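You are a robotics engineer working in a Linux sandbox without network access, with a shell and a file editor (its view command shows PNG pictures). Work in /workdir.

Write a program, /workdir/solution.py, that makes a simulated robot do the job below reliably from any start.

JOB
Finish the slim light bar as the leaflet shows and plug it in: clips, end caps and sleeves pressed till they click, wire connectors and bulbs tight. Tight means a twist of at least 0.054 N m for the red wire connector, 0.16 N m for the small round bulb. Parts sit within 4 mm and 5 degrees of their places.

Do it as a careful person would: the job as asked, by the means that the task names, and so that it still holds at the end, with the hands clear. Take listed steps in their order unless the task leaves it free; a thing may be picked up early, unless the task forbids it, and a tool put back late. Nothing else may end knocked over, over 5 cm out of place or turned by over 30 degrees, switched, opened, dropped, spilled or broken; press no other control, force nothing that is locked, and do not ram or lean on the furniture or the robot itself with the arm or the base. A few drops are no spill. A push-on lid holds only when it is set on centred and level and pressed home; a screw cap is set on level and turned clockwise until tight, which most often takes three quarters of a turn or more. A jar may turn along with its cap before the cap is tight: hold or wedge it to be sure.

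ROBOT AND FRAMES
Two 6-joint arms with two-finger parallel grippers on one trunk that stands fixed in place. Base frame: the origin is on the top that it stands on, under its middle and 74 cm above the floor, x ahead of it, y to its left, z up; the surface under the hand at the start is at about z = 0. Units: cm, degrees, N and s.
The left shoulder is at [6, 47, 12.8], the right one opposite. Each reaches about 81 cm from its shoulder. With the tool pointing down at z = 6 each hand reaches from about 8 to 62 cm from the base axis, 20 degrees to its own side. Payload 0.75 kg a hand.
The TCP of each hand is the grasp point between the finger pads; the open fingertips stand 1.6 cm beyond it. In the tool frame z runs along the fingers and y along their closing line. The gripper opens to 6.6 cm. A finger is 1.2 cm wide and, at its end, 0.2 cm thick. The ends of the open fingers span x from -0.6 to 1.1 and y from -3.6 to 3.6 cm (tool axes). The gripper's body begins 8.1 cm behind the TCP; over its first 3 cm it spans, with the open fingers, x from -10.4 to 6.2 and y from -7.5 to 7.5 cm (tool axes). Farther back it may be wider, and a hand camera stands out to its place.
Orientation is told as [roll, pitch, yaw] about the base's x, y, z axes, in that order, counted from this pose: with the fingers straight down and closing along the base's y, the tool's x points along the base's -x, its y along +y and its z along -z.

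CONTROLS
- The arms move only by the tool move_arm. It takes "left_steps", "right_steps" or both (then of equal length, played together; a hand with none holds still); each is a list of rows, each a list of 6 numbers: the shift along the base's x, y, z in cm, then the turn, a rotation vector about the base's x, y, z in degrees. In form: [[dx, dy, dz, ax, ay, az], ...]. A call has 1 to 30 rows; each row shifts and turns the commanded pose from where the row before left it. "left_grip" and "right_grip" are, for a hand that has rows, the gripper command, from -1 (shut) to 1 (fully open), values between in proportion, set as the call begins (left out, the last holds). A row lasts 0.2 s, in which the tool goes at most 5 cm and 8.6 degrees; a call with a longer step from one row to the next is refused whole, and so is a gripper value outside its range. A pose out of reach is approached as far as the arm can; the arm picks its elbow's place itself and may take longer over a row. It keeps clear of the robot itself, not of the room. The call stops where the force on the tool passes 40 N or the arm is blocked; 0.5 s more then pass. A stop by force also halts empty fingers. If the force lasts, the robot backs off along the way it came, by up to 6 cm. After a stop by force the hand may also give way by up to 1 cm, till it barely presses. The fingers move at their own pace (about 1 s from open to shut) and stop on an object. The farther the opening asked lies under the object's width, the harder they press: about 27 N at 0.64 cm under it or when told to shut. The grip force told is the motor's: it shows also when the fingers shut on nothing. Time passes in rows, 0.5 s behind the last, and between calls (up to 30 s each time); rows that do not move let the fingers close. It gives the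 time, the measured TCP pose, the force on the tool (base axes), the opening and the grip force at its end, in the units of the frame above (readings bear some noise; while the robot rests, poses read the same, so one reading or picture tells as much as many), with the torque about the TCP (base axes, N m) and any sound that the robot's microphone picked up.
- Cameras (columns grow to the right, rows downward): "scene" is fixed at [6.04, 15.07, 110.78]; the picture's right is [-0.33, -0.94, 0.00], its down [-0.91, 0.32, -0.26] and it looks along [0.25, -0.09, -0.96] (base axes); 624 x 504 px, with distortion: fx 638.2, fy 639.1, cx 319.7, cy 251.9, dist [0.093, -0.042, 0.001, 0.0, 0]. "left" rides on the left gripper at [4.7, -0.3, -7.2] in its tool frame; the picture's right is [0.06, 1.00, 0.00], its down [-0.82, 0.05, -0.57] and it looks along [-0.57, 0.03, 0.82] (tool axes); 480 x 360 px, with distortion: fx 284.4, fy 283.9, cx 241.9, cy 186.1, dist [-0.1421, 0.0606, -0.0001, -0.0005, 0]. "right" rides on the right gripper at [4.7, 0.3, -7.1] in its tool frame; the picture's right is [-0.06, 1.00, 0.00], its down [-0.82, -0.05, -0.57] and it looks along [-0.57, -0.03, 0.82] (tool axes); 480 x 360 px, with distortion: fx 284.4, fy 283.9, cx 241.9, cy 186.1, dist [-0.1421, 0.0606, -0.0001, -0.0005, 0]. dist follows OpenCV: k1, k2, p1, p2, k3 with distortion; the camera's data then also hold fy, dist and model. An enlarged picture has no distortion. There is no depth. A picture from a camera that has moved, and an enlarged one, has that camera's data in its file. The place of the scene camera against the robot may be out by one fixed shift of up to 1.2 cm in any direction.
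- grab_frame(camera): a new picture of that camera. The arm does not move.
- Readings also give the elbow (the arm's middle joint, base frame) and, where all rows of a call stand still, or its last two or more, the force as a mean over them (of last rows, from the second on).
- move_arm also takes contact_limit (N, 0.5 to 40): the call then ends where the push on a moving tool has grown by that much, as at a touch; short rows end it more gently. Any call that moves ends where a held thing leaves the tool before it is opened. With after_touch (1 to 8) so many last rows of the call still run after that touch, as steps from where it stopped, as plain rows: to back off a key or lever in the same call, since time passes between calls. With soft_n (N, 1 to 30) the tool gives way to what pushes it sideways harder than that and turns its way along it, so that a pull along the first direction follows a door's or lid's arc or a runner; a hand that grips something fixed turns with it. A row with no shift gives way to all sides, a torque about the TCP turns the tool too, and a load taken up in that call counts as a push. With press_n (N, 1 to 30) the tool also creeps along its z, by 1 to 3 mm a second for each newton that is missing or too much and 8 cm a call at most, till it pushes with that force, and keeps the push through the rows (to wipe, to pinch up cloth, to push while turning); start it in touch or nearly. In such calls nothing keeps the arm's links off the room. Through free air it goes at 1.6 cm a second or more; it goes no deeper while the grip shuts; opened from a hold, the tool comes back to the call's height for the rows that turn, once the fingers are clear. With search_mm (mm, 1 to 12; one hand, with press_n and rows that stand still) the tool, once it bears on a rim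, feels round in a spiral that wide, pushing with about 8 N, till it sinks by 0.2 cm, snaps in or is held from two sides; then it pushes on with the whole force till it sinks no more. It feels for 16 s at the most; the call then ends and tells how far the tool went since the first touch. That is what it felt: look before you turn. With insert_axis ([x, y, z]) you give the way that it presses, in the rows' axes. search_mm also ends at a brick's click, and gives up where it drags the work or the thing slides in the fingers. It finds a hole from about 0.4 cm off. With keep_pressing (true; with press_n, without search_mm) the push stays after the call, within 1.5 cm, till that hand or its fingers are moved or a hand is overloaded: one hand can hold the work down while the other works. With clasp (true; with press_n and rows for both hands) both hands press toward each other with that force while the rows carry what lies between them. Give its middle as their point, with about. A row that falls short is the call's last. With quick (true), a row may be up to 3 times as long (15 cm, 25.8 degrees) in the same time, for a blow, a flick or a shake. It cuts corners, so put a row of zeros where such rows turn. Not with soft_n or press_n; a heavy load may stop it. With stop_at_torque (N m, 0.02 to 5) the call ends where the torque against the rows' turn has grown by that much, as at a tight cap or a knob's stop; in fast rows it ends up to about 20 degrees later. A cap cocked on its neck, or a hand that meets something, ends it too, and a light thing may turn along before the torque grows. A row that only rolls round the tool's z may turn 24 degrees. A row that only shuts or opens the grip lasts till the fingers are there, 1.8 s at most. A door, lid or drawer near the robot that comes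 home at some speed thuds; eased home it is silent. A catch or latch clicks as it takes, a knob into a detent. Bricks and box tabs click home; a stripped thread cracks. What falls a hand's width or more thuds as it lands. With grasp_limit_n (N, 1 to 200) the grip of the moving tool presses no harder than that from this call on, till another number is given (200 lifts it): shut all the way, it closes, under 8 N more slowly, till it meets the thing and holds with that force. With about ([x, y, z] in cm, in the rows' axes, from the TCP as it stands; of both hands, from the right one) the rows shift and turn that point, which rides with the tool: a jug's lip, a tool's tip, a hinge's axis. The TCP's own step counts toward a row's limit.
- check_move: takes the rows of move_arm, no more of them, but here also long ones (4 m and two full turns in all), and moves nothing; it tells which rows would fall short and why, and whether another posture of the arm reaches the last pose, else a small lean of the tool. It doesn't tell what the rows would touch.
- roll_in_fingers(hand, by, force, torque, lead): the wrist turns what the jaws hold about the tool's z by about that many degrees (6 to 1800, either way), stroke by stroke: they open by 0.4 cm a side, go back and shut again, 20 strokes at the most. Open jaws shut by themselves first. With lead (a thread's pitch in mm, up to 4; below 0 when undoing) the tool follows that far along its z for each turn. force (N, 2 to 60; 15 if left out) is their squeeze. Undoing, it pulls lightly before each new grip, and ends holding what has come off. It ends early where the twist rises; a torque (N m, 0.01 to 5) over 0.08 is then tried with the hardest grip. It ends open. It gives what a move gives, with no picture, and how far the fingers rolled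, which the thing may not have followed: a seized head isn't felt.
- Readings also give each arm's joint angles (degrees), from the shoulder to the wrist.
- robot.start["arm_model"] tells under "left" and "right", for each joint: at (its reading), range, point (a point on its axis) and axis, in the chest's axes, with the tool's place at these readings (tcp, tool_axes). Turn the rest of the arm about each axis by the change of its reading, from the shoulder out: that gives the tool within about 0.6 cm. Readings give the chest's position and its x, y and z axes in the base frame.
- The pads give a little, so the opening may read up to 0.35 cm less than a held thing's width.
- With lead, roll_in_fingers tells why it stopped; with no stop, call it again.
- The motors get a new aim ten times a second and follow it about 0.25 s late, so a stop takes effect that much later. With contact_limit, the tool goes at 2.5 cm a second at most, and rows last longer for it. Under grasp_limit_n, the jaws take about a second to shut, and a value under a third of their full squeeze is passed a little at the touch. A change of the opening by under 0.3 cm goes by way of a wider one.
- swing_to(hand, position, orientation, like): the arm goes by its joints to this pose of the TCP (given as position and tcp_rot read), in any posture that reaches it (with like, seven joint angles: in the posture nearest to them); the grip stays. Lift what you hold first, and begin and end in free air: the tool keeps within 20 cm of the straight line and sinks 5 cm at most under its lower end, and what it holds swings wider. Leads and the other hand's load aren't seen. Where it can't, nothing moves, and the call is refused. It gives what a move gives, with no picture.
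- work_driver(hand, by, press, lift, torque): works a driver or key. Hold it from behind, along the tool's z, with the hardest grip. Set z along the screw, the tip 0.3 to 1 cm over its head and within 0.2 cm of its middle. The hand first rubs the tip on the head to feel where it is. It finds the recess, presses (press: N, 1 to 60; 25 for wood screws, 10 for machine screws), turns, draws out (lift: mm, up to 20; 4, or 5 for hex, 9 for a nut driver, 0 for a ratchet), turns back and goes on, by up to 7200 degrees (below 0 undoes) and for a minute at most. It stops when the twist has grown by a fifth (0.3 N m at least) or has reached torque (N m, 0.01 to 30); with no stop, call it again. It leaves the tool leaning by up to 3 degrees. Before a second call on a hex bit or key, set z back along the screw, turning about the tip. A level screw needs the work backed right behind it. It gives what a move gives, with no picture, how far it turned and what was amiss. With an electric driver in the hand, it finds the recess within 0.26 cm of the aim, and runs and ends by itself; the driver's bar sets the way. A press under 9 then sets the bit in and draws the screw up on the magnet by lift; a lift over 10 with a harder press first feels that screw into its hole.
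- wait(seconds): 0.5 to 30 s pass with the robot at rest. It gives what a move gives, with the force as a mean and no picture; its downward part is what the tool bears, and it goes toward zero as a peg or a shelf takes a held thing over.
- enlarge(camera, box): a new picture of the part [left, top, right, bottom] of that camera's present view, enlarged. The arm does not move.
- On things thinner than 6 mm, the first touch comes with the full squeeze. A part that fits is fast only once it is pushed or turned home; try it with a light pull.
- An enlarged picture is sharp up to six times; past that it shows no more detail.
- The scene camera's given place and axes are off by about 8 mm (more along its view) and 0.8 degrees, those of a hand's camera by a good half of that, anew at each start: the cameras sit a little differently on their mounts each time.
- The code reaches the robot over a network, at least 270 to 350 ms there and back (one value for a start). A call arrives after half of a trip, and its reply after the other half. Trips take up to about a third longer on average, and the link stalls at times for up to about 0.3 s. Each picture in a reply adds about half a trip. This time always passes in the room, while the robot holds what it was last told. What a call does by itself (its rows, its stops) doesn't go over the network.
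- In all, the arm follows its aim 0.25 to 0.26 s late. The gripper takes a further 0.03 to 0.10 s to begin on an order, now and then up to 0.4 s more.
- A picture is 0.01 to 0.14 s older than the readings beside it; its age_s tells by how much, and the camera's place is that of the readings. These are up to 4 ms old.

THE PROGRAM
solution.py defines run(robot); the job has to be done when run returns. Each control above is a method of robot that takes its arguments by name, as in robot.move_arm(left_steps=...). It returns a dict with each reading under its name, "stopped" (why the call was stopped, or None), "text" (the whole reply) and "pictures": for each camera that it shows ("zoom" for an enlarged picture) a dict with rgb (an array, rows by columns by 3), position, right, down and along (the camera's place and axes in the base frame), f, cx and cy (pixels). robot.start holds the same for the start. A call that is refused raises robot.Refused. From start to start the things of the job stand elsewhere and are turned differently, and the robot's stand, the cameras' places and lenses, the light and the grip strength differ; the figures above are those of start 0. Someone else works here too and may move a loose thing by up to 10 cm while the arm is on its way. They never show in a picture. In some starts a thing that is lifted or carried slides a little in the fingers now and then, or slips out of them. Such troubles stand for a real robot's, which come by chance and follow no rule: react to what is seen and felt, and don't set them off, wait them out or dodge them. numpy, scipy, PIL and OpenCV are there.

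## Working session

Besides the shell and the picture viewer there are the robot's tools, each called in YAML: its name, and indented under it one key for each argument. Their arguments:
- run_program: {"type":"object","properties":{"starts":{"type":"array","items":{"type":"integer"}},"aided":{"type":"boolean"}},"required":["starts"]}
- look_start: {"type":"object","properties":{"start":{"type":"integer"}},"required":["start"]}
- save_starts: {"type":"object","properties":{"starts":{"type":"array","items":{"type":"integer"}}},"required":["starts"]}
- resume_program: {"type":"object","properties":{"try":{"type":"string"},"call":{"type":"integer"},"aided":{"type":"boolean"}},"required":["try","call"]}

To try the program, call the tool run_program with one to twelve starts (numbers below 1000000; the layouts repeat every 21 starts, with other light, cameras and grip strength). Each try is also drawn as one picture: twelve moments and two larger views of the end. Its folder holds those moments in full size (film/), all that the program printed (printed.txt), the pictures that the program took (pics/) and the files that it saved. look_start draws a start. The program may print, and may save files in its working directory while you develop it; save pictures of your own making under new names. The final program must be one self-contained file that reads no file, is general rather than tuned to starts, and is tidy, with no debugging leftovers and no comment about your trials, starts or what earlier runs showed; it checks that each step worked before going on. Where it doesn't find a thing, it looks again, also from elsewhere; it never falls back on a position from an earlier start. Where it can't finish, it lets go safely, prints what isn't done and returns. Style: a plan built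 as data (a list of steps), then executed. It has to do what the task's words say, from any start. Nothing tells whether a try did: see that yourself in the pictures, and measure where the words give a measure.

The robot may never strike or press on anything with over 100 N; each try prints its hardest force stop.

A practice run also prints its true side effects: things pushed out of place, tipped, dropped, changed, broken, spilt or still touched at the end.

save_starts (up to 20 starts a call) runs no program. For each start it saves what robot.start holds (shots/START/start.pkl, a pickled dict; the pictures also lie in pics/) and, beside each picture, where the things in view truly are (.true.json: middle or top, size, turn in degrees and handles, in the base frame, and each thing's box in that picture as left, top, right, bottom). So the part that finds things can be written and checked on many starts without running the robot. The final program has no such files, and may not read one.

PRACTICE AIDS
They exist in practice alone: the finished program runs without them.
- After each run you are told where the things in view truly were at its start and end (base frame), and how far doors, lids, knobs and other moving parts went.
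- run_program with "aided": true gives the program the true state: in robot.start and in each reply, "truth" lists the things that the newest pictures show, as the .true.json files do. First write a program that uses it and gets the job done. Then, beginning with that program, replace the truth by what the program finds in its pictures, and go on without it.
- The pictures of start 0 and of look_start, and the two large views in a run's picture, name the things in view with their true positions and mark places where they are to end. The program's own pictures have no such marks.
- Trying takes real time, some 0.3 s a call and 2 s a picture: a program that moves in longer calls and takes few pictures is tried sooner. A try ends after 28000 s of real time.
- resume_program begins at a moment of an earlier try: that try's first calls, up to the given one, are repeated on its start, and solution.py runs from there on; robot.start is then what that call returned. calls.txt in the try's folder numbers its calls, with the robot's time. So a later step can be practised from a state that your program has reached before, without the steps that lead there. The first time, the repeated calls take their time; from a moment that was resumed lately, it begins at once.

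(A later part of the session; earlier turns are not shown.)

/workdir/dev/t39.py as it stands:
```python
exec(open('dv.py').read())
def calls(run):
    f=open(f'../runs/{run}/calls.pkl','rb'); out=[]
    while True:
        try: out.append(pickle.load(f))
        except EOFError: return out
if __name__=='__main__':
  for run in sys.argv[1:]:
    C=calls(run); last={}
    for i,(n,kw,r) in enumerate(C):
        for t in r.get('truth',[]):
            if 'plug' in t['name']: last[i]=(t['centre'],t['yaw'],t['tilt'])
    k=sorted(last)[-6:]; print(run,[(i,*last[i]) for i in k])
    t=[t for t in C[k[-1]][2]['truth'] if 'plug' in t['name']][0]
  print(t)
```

run_program:
  starts: [32,33,34,35]
  aided: true

```text
start 32: the program ran to its end; ended at 1662 s after 721 calls; force stops 0; side effects: none; picture: runs/048_start32/film.png
truly, at the start (base frame, cm): brass cover middle [17.8, 8.3, 2.5], turned 67.0 degrees; yellow cord clip middle [20.0, 35.7, 1.3], turned 90.0 degrees; red wire connector middle [21.2, 45.3, 1.2], turned 27.0 degrees; black end cap middle [38.5, 39.8, 2.7], turned 179.0 degrees; yellow cord clip middle [35.2, 37.9, 1.9], turned 18.0 degrees; red wire connector middle [36.2, 46.2, 1.2], turned -15.0 degrees; black end cap middle [56.2, -24.3, 1.8], turned 106.0 degrees; brass sleeve middle [43.4, 1.9, 2.0], turned 5.0 degrees; small round bulb middle [47.2, 30.9, 4.9], turned 45.0 degrees; brass sleeve middle [45.8, -5.2, 2.0], turned -90.0 degrees; small round bulb middle [39.3, 55.0, 4.0], turned -172.0 degrees; brass sleeve middle [45.8, -13.5, 2.0], turned -90.0 degrees; small round bulb middle [45.8, 19.0, 4.9], turned -90.0 degrees; brass sleeve middle [45.8, -21.8, 2.0], turned -90.0 degrees; small round bulb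 middle [45.8, 10.7, 4.9], turned -90.0 degrees; light bar plug middle [23.6, -22.9, 1.7], turned 180.0 degrees
truly, at the end (base frame, cm): brass cover middle [35.7, 8.6, 3.9], turned 90.0 degrees; black end cap middle [35.8, 32.7, 4.1], turned -90.0 degrees; black end cap middle [35.8, -15.6, 4.1], turned 92.0 degrees; brass sleeve middle [35.8, 25.8, 6.9], turned 94.0 degrees; small round bulb middle [35.8, 25.8, 9.4], turned 17.0 degrees; brass sleeve middle [35.8, 14.3, 6.9], turned -90.0 degrees; small round bulb middle [35.8, -8.7, 9.4], turned 98.0 degrees; brass sleeve middle [35.8, -8.7, 6.9], turned -75.0 degrees; small round bulb middle [35.8, 2.8, 9.4], turned -134.0 degrees; brass sleeve middle [35.8, 2.8, 6.9], turned -61.0 degrees; small round bulb middle [35.8, 14.3, 9.4], turned -105.0 degrees; light bar plug middle [36.2, -23.3, 6.0], turned 90.0 degrees; yellow t-shirt middle [30.0, -47.8, 3.5], its own corners (two of the hem, then the upper outer ends) [[27.3, -43.6, 0.1], [31.0, -47.6, 0.1], [27.3, -59.1, 0.1], [26.4, -50.8, 0.1]], the middle of its top edge [27.9, -51.0, 5.8], 16% lying open; light bar cord middle [34.7, -23.4, 7.2]; white link lead middle [24.8, -72.5, 0.3]; blue link lead middle [34.8, -70.0, 0.2]
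The light bar is assembled and plugged in.

start 33: the program ran to its end; ended at 1541 s after 690 calls; force stops 0; side effects: none; picture: runs/048_start33/film.png
truly, at the start (base frame, cm): brass cover middle [17.7, 10.1, 2.5], turned -67.0 degrees; yellow cord clip middle [22.3, 47.2, 1.0], turned -175.0 degrees; red wire connector middle [18.0, 37.6, 1.2], turned -61.0 degrees; black end cap middle [38.0, 41.2, 2.7], turned -140.0 degrees; yellow cord clip middle [30.3, 36.0, 1.9], turned -90.0 degrees; red wire connector middle [33.2, 40.1, 2.1], turned -20.0 degrees; black end cap middle [60.3, -36.5, 1.8], turned 110.0 degrees; brass sleeve middle [47.0, 2.0, 2.0], turned 84.0 degrees; small round bulb middle [53.2, 38.3, 4.0], turned -78.0 degrees; brass sleeve middle [45.8, -5.2, 2.0], turned -90.0 degrees; small round bulb middle [45.8, 27.3, 4.9], turned -90.0 degrees; brass sleeve middle [45.8, -13.5, 2.0], turned -90.0 degrees; small round bulb middle [45.8, 19.0, 4.9], turned -90.0 degrees; brass sleeve middle [44.4, -31.1, 2.0], turned 170.0 degrees; small round bulb middle [49.0, 10.9, 4.9], turned 42.0 degrees; slim light bar middle [35.8, 4.1, 4.4], turned -90.0 degrees
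truly, at the end (base frame, cm): brass cover middle [35.7, 8.5, 3.9], turned -90.0 degrees; black end cap middle [35.7, 32.7, 4.1], turned -90.0 degrees; black end cap middle [35.7, -15.6, 4.1], turned -90.0 degrees; brass sleeve middle [35.7, 25.8, 6.9], turned -66.0 degrees; small round bulb middle [35.7, 25.8, 9.4], turned -108.0 degrees; brass sleeve middle [35.7, 14.3, 6.9], turned -75.0 degrees; brass sleeve middle [35.7, -8.7, 6.9], turned -161.0 degrees; small round bulb middle [35.7, 14.3, 9.4], turned 27.0 degrees; yellow t-shirt middle [30.0, -47.8, 3.5], its own corners (two of the hem, then the upper outer ends) [[27.3, -43.6, 0.1], [31.0, -47.6, 0.1], [27.3, -59.1, 0.1], [26.4, -50.8, 0.1]], the middle of its top edge [27.9, -51.0, 5.8], 16% lying open; light bar cord middle [34.7, -23.3, 7.3]; white link lead middle [24.8, -72.5, 0.3]; blue link lead middle [34.8, -70.0, 0.2]; white barrel plug middle [22.6, -79.3, 0.6], turned -4.0 degrees; white barrel plug middle [27.0, -79.3, 0.6], turned -176.0 degrees; red link lead middle [44.8, -72.0, 0.3]; blue barrel plug middle [32.6, -79.3, 0.6], turned 0.0 degrees
The light bar is assembled and plugged in.

start 34: the program ran to its end; ended at 2177 s after 952 calls; force stops 0; side effects: none; picture: runs/048_start34/film.png
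truly, at the start (base frame, cm): brass cover middle [25.8, -1.5, 2.7], turned -90.0 degrees; yellow cord clip middle [14.2, 27.4, 1.0], turned 56.0 degrees; red wire connector middle [19.9, 22.4, 1.2], turned 137.0 degrees; black end cap middle [21.6, 42.4, 1.8], turned -44.0 degrees; yellow cord clip middle [33.8, 29.1, 1.9], turned 1.0 degrees; red wire connector middle [52.9, 30.4, 1.2], turned -115.0 degrees; black end cap middle [53.2, -31.1, 2.3], turned 140.0 degrees; brass sleeve middle [44.4, -8.3, 2.0], turned -100.0 degrees; small round bulb middle [47.6, 13.2, 4.9], turned 93.0 degrees; brass sleeve middle [45.8, -15.2, 2.0], turned -90.0 degrees; small round bulb middle [39.3, 40.6, 4.0], turned 124.0 degrees; brass sleeve middle [45.8, -23.5, 2.0], turned -90.0 degrees; small round bulb middle [54.5, 37.6, 4.0], turned 116.0 degrees; brass sleeve middle [45.8, -31.8, 2.0], turned -90.0 degrees; small round bulb middle [44.0, 3.3, 4.9], turned 104.0 degrees; light bar plug middle [23.6, -32.9, 1.7], turned 180.0 degrees
truly, at the end (base frame, cm): brass cover middle [35.7, -1.6, 3.9], turned 90.0 degrees; black end cap middle [35.7, 22.6, 4.1], turned -90.0 degrees; black end cap middle [35.7, -25.7, 4.1], turned -91.0 degrees; brass sleeve middle [35.7, -18.8, 6.9], turned -85.0 degrees; small round bulb middle [35.7, 15.7, 9.4], turned 79.0 degrees; brass sleeve middle [35.7, -7.3, 6.9], turned -90.0 degrees; small round bulb middle [35.7, 4.2, 9.4], turned 66.0 degrees; brass sleeve middle [35.7, 15.7, 6.9], turned -135.0 degrees; small round bulb middle [35.7, -7.3, 9.4], turned 56.0 degrees; brass sleeve middle [35.7, 4.2, 6.9], turned -45.0 degrees; small round bulb middle [35.7, -18.8, 9.4], turned 105.0 degrees; light bar plug middle [36.0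, -33.3, 6.1], turned 90.0 degrees; light bar cord middle [34.4, -33.4, 7.2]; yellow t-shirt middle [30.0, -57.8, 3.5], its own corners (two of the hem, then the upper outer ends) [[27.3, -53.6, 0.1], [31.0, -57.6, 0.1], [27.3, -69.1, 0.1], [26.4, -60.8, 0.1]], the middle of its top edge [27.9, -61.0, 5.8], 16% lying open; white link lead middle [24.8, -82.5, 0.3]; blue link lead middle [34.8, -80.0, 0.2]
The light bar is assembled and plugged in.

start 35: the program ran to its end; ended at 1765 s after 746 calls; force stops 0; side effects: none; picture: runs/048_start35/film.png
truly, at the start (base frame, cm): brass cover middle [25.8, 3.5, 2.7], turned -90.0 degrees; yellow cord clip middle [19.3, 34.2, 1.2], turned -66.0 degrees; red wire connector middle [16.0, 18.5, 1.2], turned 136.0 degrees; black end cap middle [50.4, 37.6, 2.7], turned 1.0 degrees; yellow cord clip middle [30.3, 31.0, 1.9], turned -90.0 degrees; red wire connector middle [53.2, 26.1, 1.2], turned 130.0 degrees; black end cap middle [14.0, -34.1, 1.8], turned 35.0 degrees; brass sleeve middle [48.9, -1.8, 2.0], turned 95.0 degrees; small round bulb middle [28.6, 42.9, 4.0], turned -161.0 degrees; brass sleeve middle [45.8, -10.2, 2.0], turned -90.0 degrees; small round bulb middle [45.8, 22.3, 4.9], turned -90.0 degrees; brass sleeve middle [49.0, -19.5, 2.0], turned 23.0 degrees; small round bulb middle [42.9, 34.8, 4.9], turned 90.0 degrees; brass sleeve middle [45.8, -26.8, 2.0], turned -90.0 degrees; small round bulb middle [47.8, 9.1, 4.9], turned 27.0 degrees; light bar plug middle [23.6, -27.9, 1.7], turned 180.0 degrees
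truly, at the end (base frame, cm): brass cover middle [35.7, 3.6, 3.9], turned -90.0 degrees; black end cap middle [35.7, 27.7, 4.1], turned -90.0 degrees; black end cap middle [35.7, -20.6, 4.1], turned 90.0 degrees; brass sleeve middle [35.7, -13.7, 6.9], turned 97.0 degrees; small round bulb middle [35.7, 20.8, 9.4], turned 110.0 degrees; brass sleeve middle [35.7, -2.2, 6.9], turned -75.0 degrees; small round bulb middle [35.7, -13.7, 9.4], turned -134.0 degrees; brass sleeve middle [35.7, 9.3, 6.9], turned 36.0 degrees; small round bulb middle [35.7, 9.3, 9.4], turned 60.0 degrees; brass sleeve middle [35.7, 20.8, 6.9], turned 14.0 degrees; small round bulb middle [35.7, -2.2, 9.4], turned 12.0 degrees; light bar plug middle [36.1, -28.3, 6.0], turned 90.0 degrees; yellow t-shirt middle [30.0, -52.8, 3.5], its own corners (two of the hem, then the upper outer ends) [[27.4, -48.6, 0.1], [31.1, -52.6, 0.1], [27.3, -64.1, 0.1], [26.4, -55.8, 0.1]], the middle of its top edge [27.9, -56.0, 5.9], 16% lying open; light bar cord middle [34.6, -28.4, 7.2]; white link lead middle [24.8, -77.5, 0.3]; blue link lead middle [34.8, -75.0, 0.2]
The light bar is assembled and plugged in.
```

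```bash
cd /workdir/runs; for r in 048_start3{2,3,4,5}; do echo == $r; grep -E "TROUBLE|seek|END|stopped|press on|latches|thud|draw|short|confirm|out of reach" $r/log.txt | cut -c1-170; done; cd ../dev; python3 t39.py 048_start32 048_start33 048_start34 048_start35
```

```text
== 048_start32
34 116s seek there [ 3.51 46.43  4.54] 0.6541229821249236
57 162s confirm 6 [-0.02 -0.02 -0.11 -0.13  0.07  0.4 ] 2.3 True true-est [0.02 0.02 0.13] yaw -92.0/-179.6 tilt 1.0/0.2
103 270s confirm 6 [-0.01  0.03 -0.02  0.31 -0.23  0.05] 2.29 True true-est [ 0.01 -0.02  0.04] yaw -90.0/0.0 tilt 2.0/0.4
229 572s confirm 6 [-0.01  0.02 -0.1  -0.04 -0.23 -0.07] 1.55 True true-est [0.02 0.03 0.07] yaw -90.0/-0.1 tilt 0.0/0.2
255 626s confirm 6 [ 0.01  0.03 -0.17 -0.16  0.02  0.1 ] 5.76 True true-est [-0.01 -0.09  0.14] yaw 90.0/0.1 tilt 0.0/0.2
282 685s TROUBLE the cover did not go home
300 723s press on end cap 6 [-0.1   0.05 -0.44  0.02  0.16 -0.05] 1
308 743s press on end cap 6 [-0.02  0.01 -0.49  0.3   0.14 -0.02] 0
309 746s latches 0 0
339 812s press on end cap 6 [-0.08  0.05 -0.45  0.12  0.09 -0.05] 1
347 833s press on end cap 6 [ 0.05  0.04 -0.5   0.23  0.13 -0.24] 0
348 836s latches 0 0
380 908s confirm 6 [ 0.01 -0.01  0.04 -0.02  0.07 -0.02] 4.82 True true-est [-0.01 -0.04  0.06] yaw 94.0/-75.0 tilt 0.0/0.1
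415 978s confirm 6 [-0.02 -0.02  0.1  -0.01  0.13  0.13] 4.89 True true-est [ 0.01 -0.03  0.01] yaw -90.0/-44.9 tilt 0.0/0.1
445 1038s confirm 6 [ 0.02 -0.01  0.05  0.05 -0.18  0.03] 4.84 True true-est [-0.01 -0.04  0.06] yaw -61.0/60.0 tilt 0.0/0.2
474 1092s confirm 6 [ 0.03  0.    0.07 -0.1   0.13  0.24] 4.84 True true-est [-0.04 -0.06  0.03] yaw -75.0/45.2 tilt 0.0/0.2
717 1652s confirm 6 [-0.07 -0.03 -0.06 -0.13  0.38  0.01] 2.17 True true-est [0.05 0.04 0.09] yaw 90.0/0.0 tilt 1.0/0.4
721 1662s END real 1641
== 048_start33
52 146s confirm 6 [-0.01  0.   -0.02 -0.12  0.13 -0.02] 1.3 True 
56 153s confirm 9 [ 0.17 -0.02  0.29 -0.04 -0.41  0.2 ] 1.28 True 
99 246s confirm 6 [-0.    0.09 -0.12  0.06 -0.08 -0.3 ] 2.29 True 
153 370s TROUBLE the connector is not where it was
162 392s seek there [-17.76  29.17   1.09] -9.806512990162628e-05
162 392s seek near [(array([-16.52,  20.92,   1.08]), np.float64(0.81))]
241 573s confirm 6 [ 0.03 -0.   -0.14  0.01 -0.07 -0.02] 1.51 True 
245 581s confirm 9 [ 0.09  0.01  0.14 -0.05 -0.28 -0.09] 1.49 True 
274 641s confirm 6 [ 0.02 -0.01 -0.13 -0.04  0.18  0.21] 5.74 True 
331 770s confirm 6 [ 0.02  0.04 -0.08  0.02 -0.04 -0.23] 4.9 True 
360 829s confirm 6 [-0.02  0.03  0.07 -0.09 -0.12  0.06] 4.84 True 
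392 890s confirm 6 [ 0.02  0.03  0.06  0.09 -0.22  0.29] 4.86 True 
425 951s confirm 6 [ 0.    0.01  0.09  0.05 -0.14 -0.03] 4.89 True 
686 1531s confirm 6 [-0.01 -0.04  0.29  0.04 -0.17  0.  ] 2.18 True 
690 1541s END real 1558
== 048_start34
35 121s seek there [ 16.73 -29.46   1.86] 0.26670085820531525
35 121s seek near [(array([ 17.42, -29.67,   2.24]), np.float64(0.58))]
58 174s confirm 6 [ 0.03 -0.01 -0.13 -0.09 -0.21 -0.09] 2.31 True true-est [-0.02  0.01  0.15] yaw -90.0/179.9 tilt 1.0/0.2
102 267s confirm 6 [ 0.01  0.01 -0.07  0.09 -0.04 -0.15] 2.31 True true-est [-0.   -0.    0.09] yaw 90.0/-0.1 tilt 1.0/0.1
246 601s confirm 6 [ 0.   -0.04 -0.14 -0.02 -0.12 -0.17] 5.75 True true-est [0.   0.08 0.11] yaw -90.0/179.8 tilt 0.0/0.1
275 662s confirm 6 [-0.    0.01 -0.13  0.08 -0.06  0.04] 5.7 True true-est [0.01 0.04 0.1 ] yaw -90.0/0.0 tilt 0.0/0.1
314 740s TROUBLE the cover did not go home
334 789s press on end cap 6 [-0.02  0.09 -0.52  0.24  0.01 -0.26] 1
342 809s press on end cap 6 [-0.11 -0.03 -0.49 -0.09  0.03  0.32] 0
343 812s latches 0 0
365 860s TROUBLE the cover did not go home
385 909s press on end cap 6 [-0.07  0.06 -0.53 -0.05  0.   -0.31] 1
393 930s press on end cap 6 [-0.14 -0.03 -0.47 -0.14  0.19  0.2 ] 0
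394 932s latches 0 0
413 969s TROUBLE the cover did not go home
432 1011s press on end cap 6 [ 0.09 -0.1  -0.5   0.11 -0.34  0.27] 1
440 1031s press on end cap 6 [-0.02 -0.   -0.48  0.03 -0.08  0.08] 0
441 1034s latches 0 0
475 1105s TROUBLE the cover did not go home
495 1154s press on end cap 6 [ 0.05 -0.03 -0.51 -0.1  -0.19  0.11] 1
503 1174s press on end cap 6 [-0.04 -0.03 -0.48 -0.03 -0.04 -0.2 ] 0
504 1177s latches 0 0
546 1269s press on end cap 6 [ 0.05 -0.05 -0.48 -0.07  0.07 -0.18] 1
554 1290s press on end cap 6 [-0.07 -0.03 -0.5  -0.04  0.23  0.01] 0
555 1293s latches 0 0
602 1410s confirm 6 [ 0.02 -0.02  0.02  0.   -0.03 -0.09] 4.92 True true-est [-0.02 -0.03  0.08] yaw -135.0/-45.1 tilt 0.0/0.0
636 1478s confirm 6 [ 0.01  0.04  0.09  0.5  -0.14 -0.32] 4.84 True true-est [-0.01 -0.08  0.02] yaw -45.0/59.7 tilt 0.0/0.5
667 1536s confirm 6 [-0.04 -0.    0.07  0.18 -0.23 -0.05] 4.85 True true-est [ 0.04 -0.04  0.04] yaw -90.0/59.9 tilt 0.0/0.3
702 1600s confirm 6 [ 0.01 -0.02  0.01  0.03 -0.04 -0.12] 4.87 True true-est [-0.01 -0.03  0.09] yaw -85.0/44.9 tilt 0.0/0.1
948 2167s confirm 6 [-0.14 -0.04  0.06  0.01  0.17  0.12] 2.17 True true-est [-0.07  0.06 -0.03] yaw 90.0/0.1 tilt 4.0/0.2
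952 2177s END real 2178
== 048_start35
50 148s confirm 6 [ 0.02  0.01 -0.22  0.09 -0.16 -0.08] 1.28 True true-est [-0.02 -0.01  0.24] yaw -90.0/-0.1 tilt 0.0/0.2
84 231s TROUBLE the clip lies badly in the fingers
97 265s seek there [-22.13  -5.47   1.55] 0.5187111866915435
97 265s seek near [(array([-22.11,  -5.45,   1.11]), np.float64(0.69))]
140 371s confirm 6 [-0.04  0.03 -0.05  0.28 -0.03  0.22] 2.27 True true-est [ 0.04 -0.01  0.07] yaw 90.0/0.2 tilt 2.0/0.3
146 387s TROUBLE the connector is not where it was
154 406s seek there [-19.8   15.03   1.04] 0.7383088067988897
287 718s confirm 6 [-0.   -0.08 -0.19 -0.23 -0.04 -0.3 ] 5.75 True true-est [-0.1   0.02  0.16] yaw -90.0/179.7 tilt 1.0/0.2
315 776s confirm 6 [ 0.03  0.   -0.17  0.01 -0.11  0.04] 5.75 True true-est [-0.03 -0.05  0.14] yaw 90.0/0.0 tilt 0.0/0.1
348 849s press on end cap 6 [-0.09  0.11 -0.49  0.27  0.22 -0.1 ] 0
349 852s latches 0 0
395 973s confirm 6 [-0.01 -0.01 -0.01 -0.1  -0.27  0.03] 4.85 True true-est [-0.09 -0.04  0.11] yaw 14.0/-45.0 tilt 1.0/0.3
427 1039s confirm 6 [-0.01 -0.03  0.16  0.28 -0.24 -0.02] 4.85 False true-est [-0.09 -0.01 -0.05] yaw 37.0/45.0 tilt 0.0/0.4
431 1047s confirm 9 [-0.02 -0.03  0.07  0.04 -0.05  0.15] 4.82 True true-est [-0.08 -0.02  0.04] yaw 36.0/45.2 tilt 0.0/0.1
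435 1056s confirm 14 [-0.03 -0.03 -0.26 -0.04 -0.11  0.09] 4.83 True true-est [-0.06 -0.02  0.37] yaw 36.0/45.1 tilt 0.0/0.1
462 1108s confirm 6 [-0.02 -0.04  0.08  0.28 -0.09 -0.14] 4.88 True true-est [-0.08 -0.01  0.02] yaw -75.0/59.9 tilt 0.0/0.3
489 1159s confirm 6 [ 0.02  0.    0.06 -0.11 -0.03  0.14] 4.85 True true-est [-0.02 -0.06  0.05] yaw 97.0/45.1 tilt 0.0/0.1
742 1755s confirm 6 [-0.12  0.06 -0.05  0.29  0.34  0.16] 2.16 True true-est [ 0.01 -0.03  0.08] yaw 90.0/0.2 tilt 1.0/0.4
746 1765s END real 1783
048_start32 [(716, [36.2, -23.3, 6.0], 90.0, 1), (717, [36.2, -23.3, 6.0], 90.0, 1), (718, [36.2, -23.3, 6.0], 90.0, 1), (719, [36.2, -23.3, 6.0], 90.0, 1), (720, [36.2, -23.3, 6.0], 90.0, 1), (721, [36.2, -23.3, 6.0], 90.0, 1)]
048_start33 [(685, [36.1, -23.2, 6.0], 91.0, 0), (686, [36.1, -23.2, 6.0], 91.0, 0), (687, [36.1, -23.2, 6.0], 91.0, 0), (688, [36.1, -23.2, 6.0], 91.0, 0), (689, [36.1, -23.2, 6.0], 91.0, 0), (690, [36.1, -23.2, 6.0], 91.0, 0)]
048_start34 [(947, [36.0, -33.3, 6.1], 90.0, 4), (948, [36.0, -33.3, 6.0], 90.0, 4), (949, [36.0, -33.3, 6.1], 90.0, 4), (950, [36.0, -33.3, 6.1], 90.0, 4), (951, [36.0, -33.3, 6.1], 90.0, 4), (952, [36.0, -33.3, 6.1], 90.0, 4)]
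048_start35 [(741, [36.1, -28.2, 6.0], 90.0, 2), (742, [36.1, -28.3, 6.0], 90.0, 1), (743, [36.1, -28.3, 6.0], 90.0, 1), (744, [36.1, -28.3, 6.0], 90.0, 1), (745, [36.1, -28.3, 6.0], 90.0, 1), (746, [36.1, -28.3, 6.0], 90.0, 1)]
{'name': 'light bar plug', 'centre': [36.1, -28.3, 6.0], 'size': [2.3, 1.5, 5.0], 'yaw': 90.0, 'tilt': 1, 'foot_top_z': [3.5, 8.5]}
```

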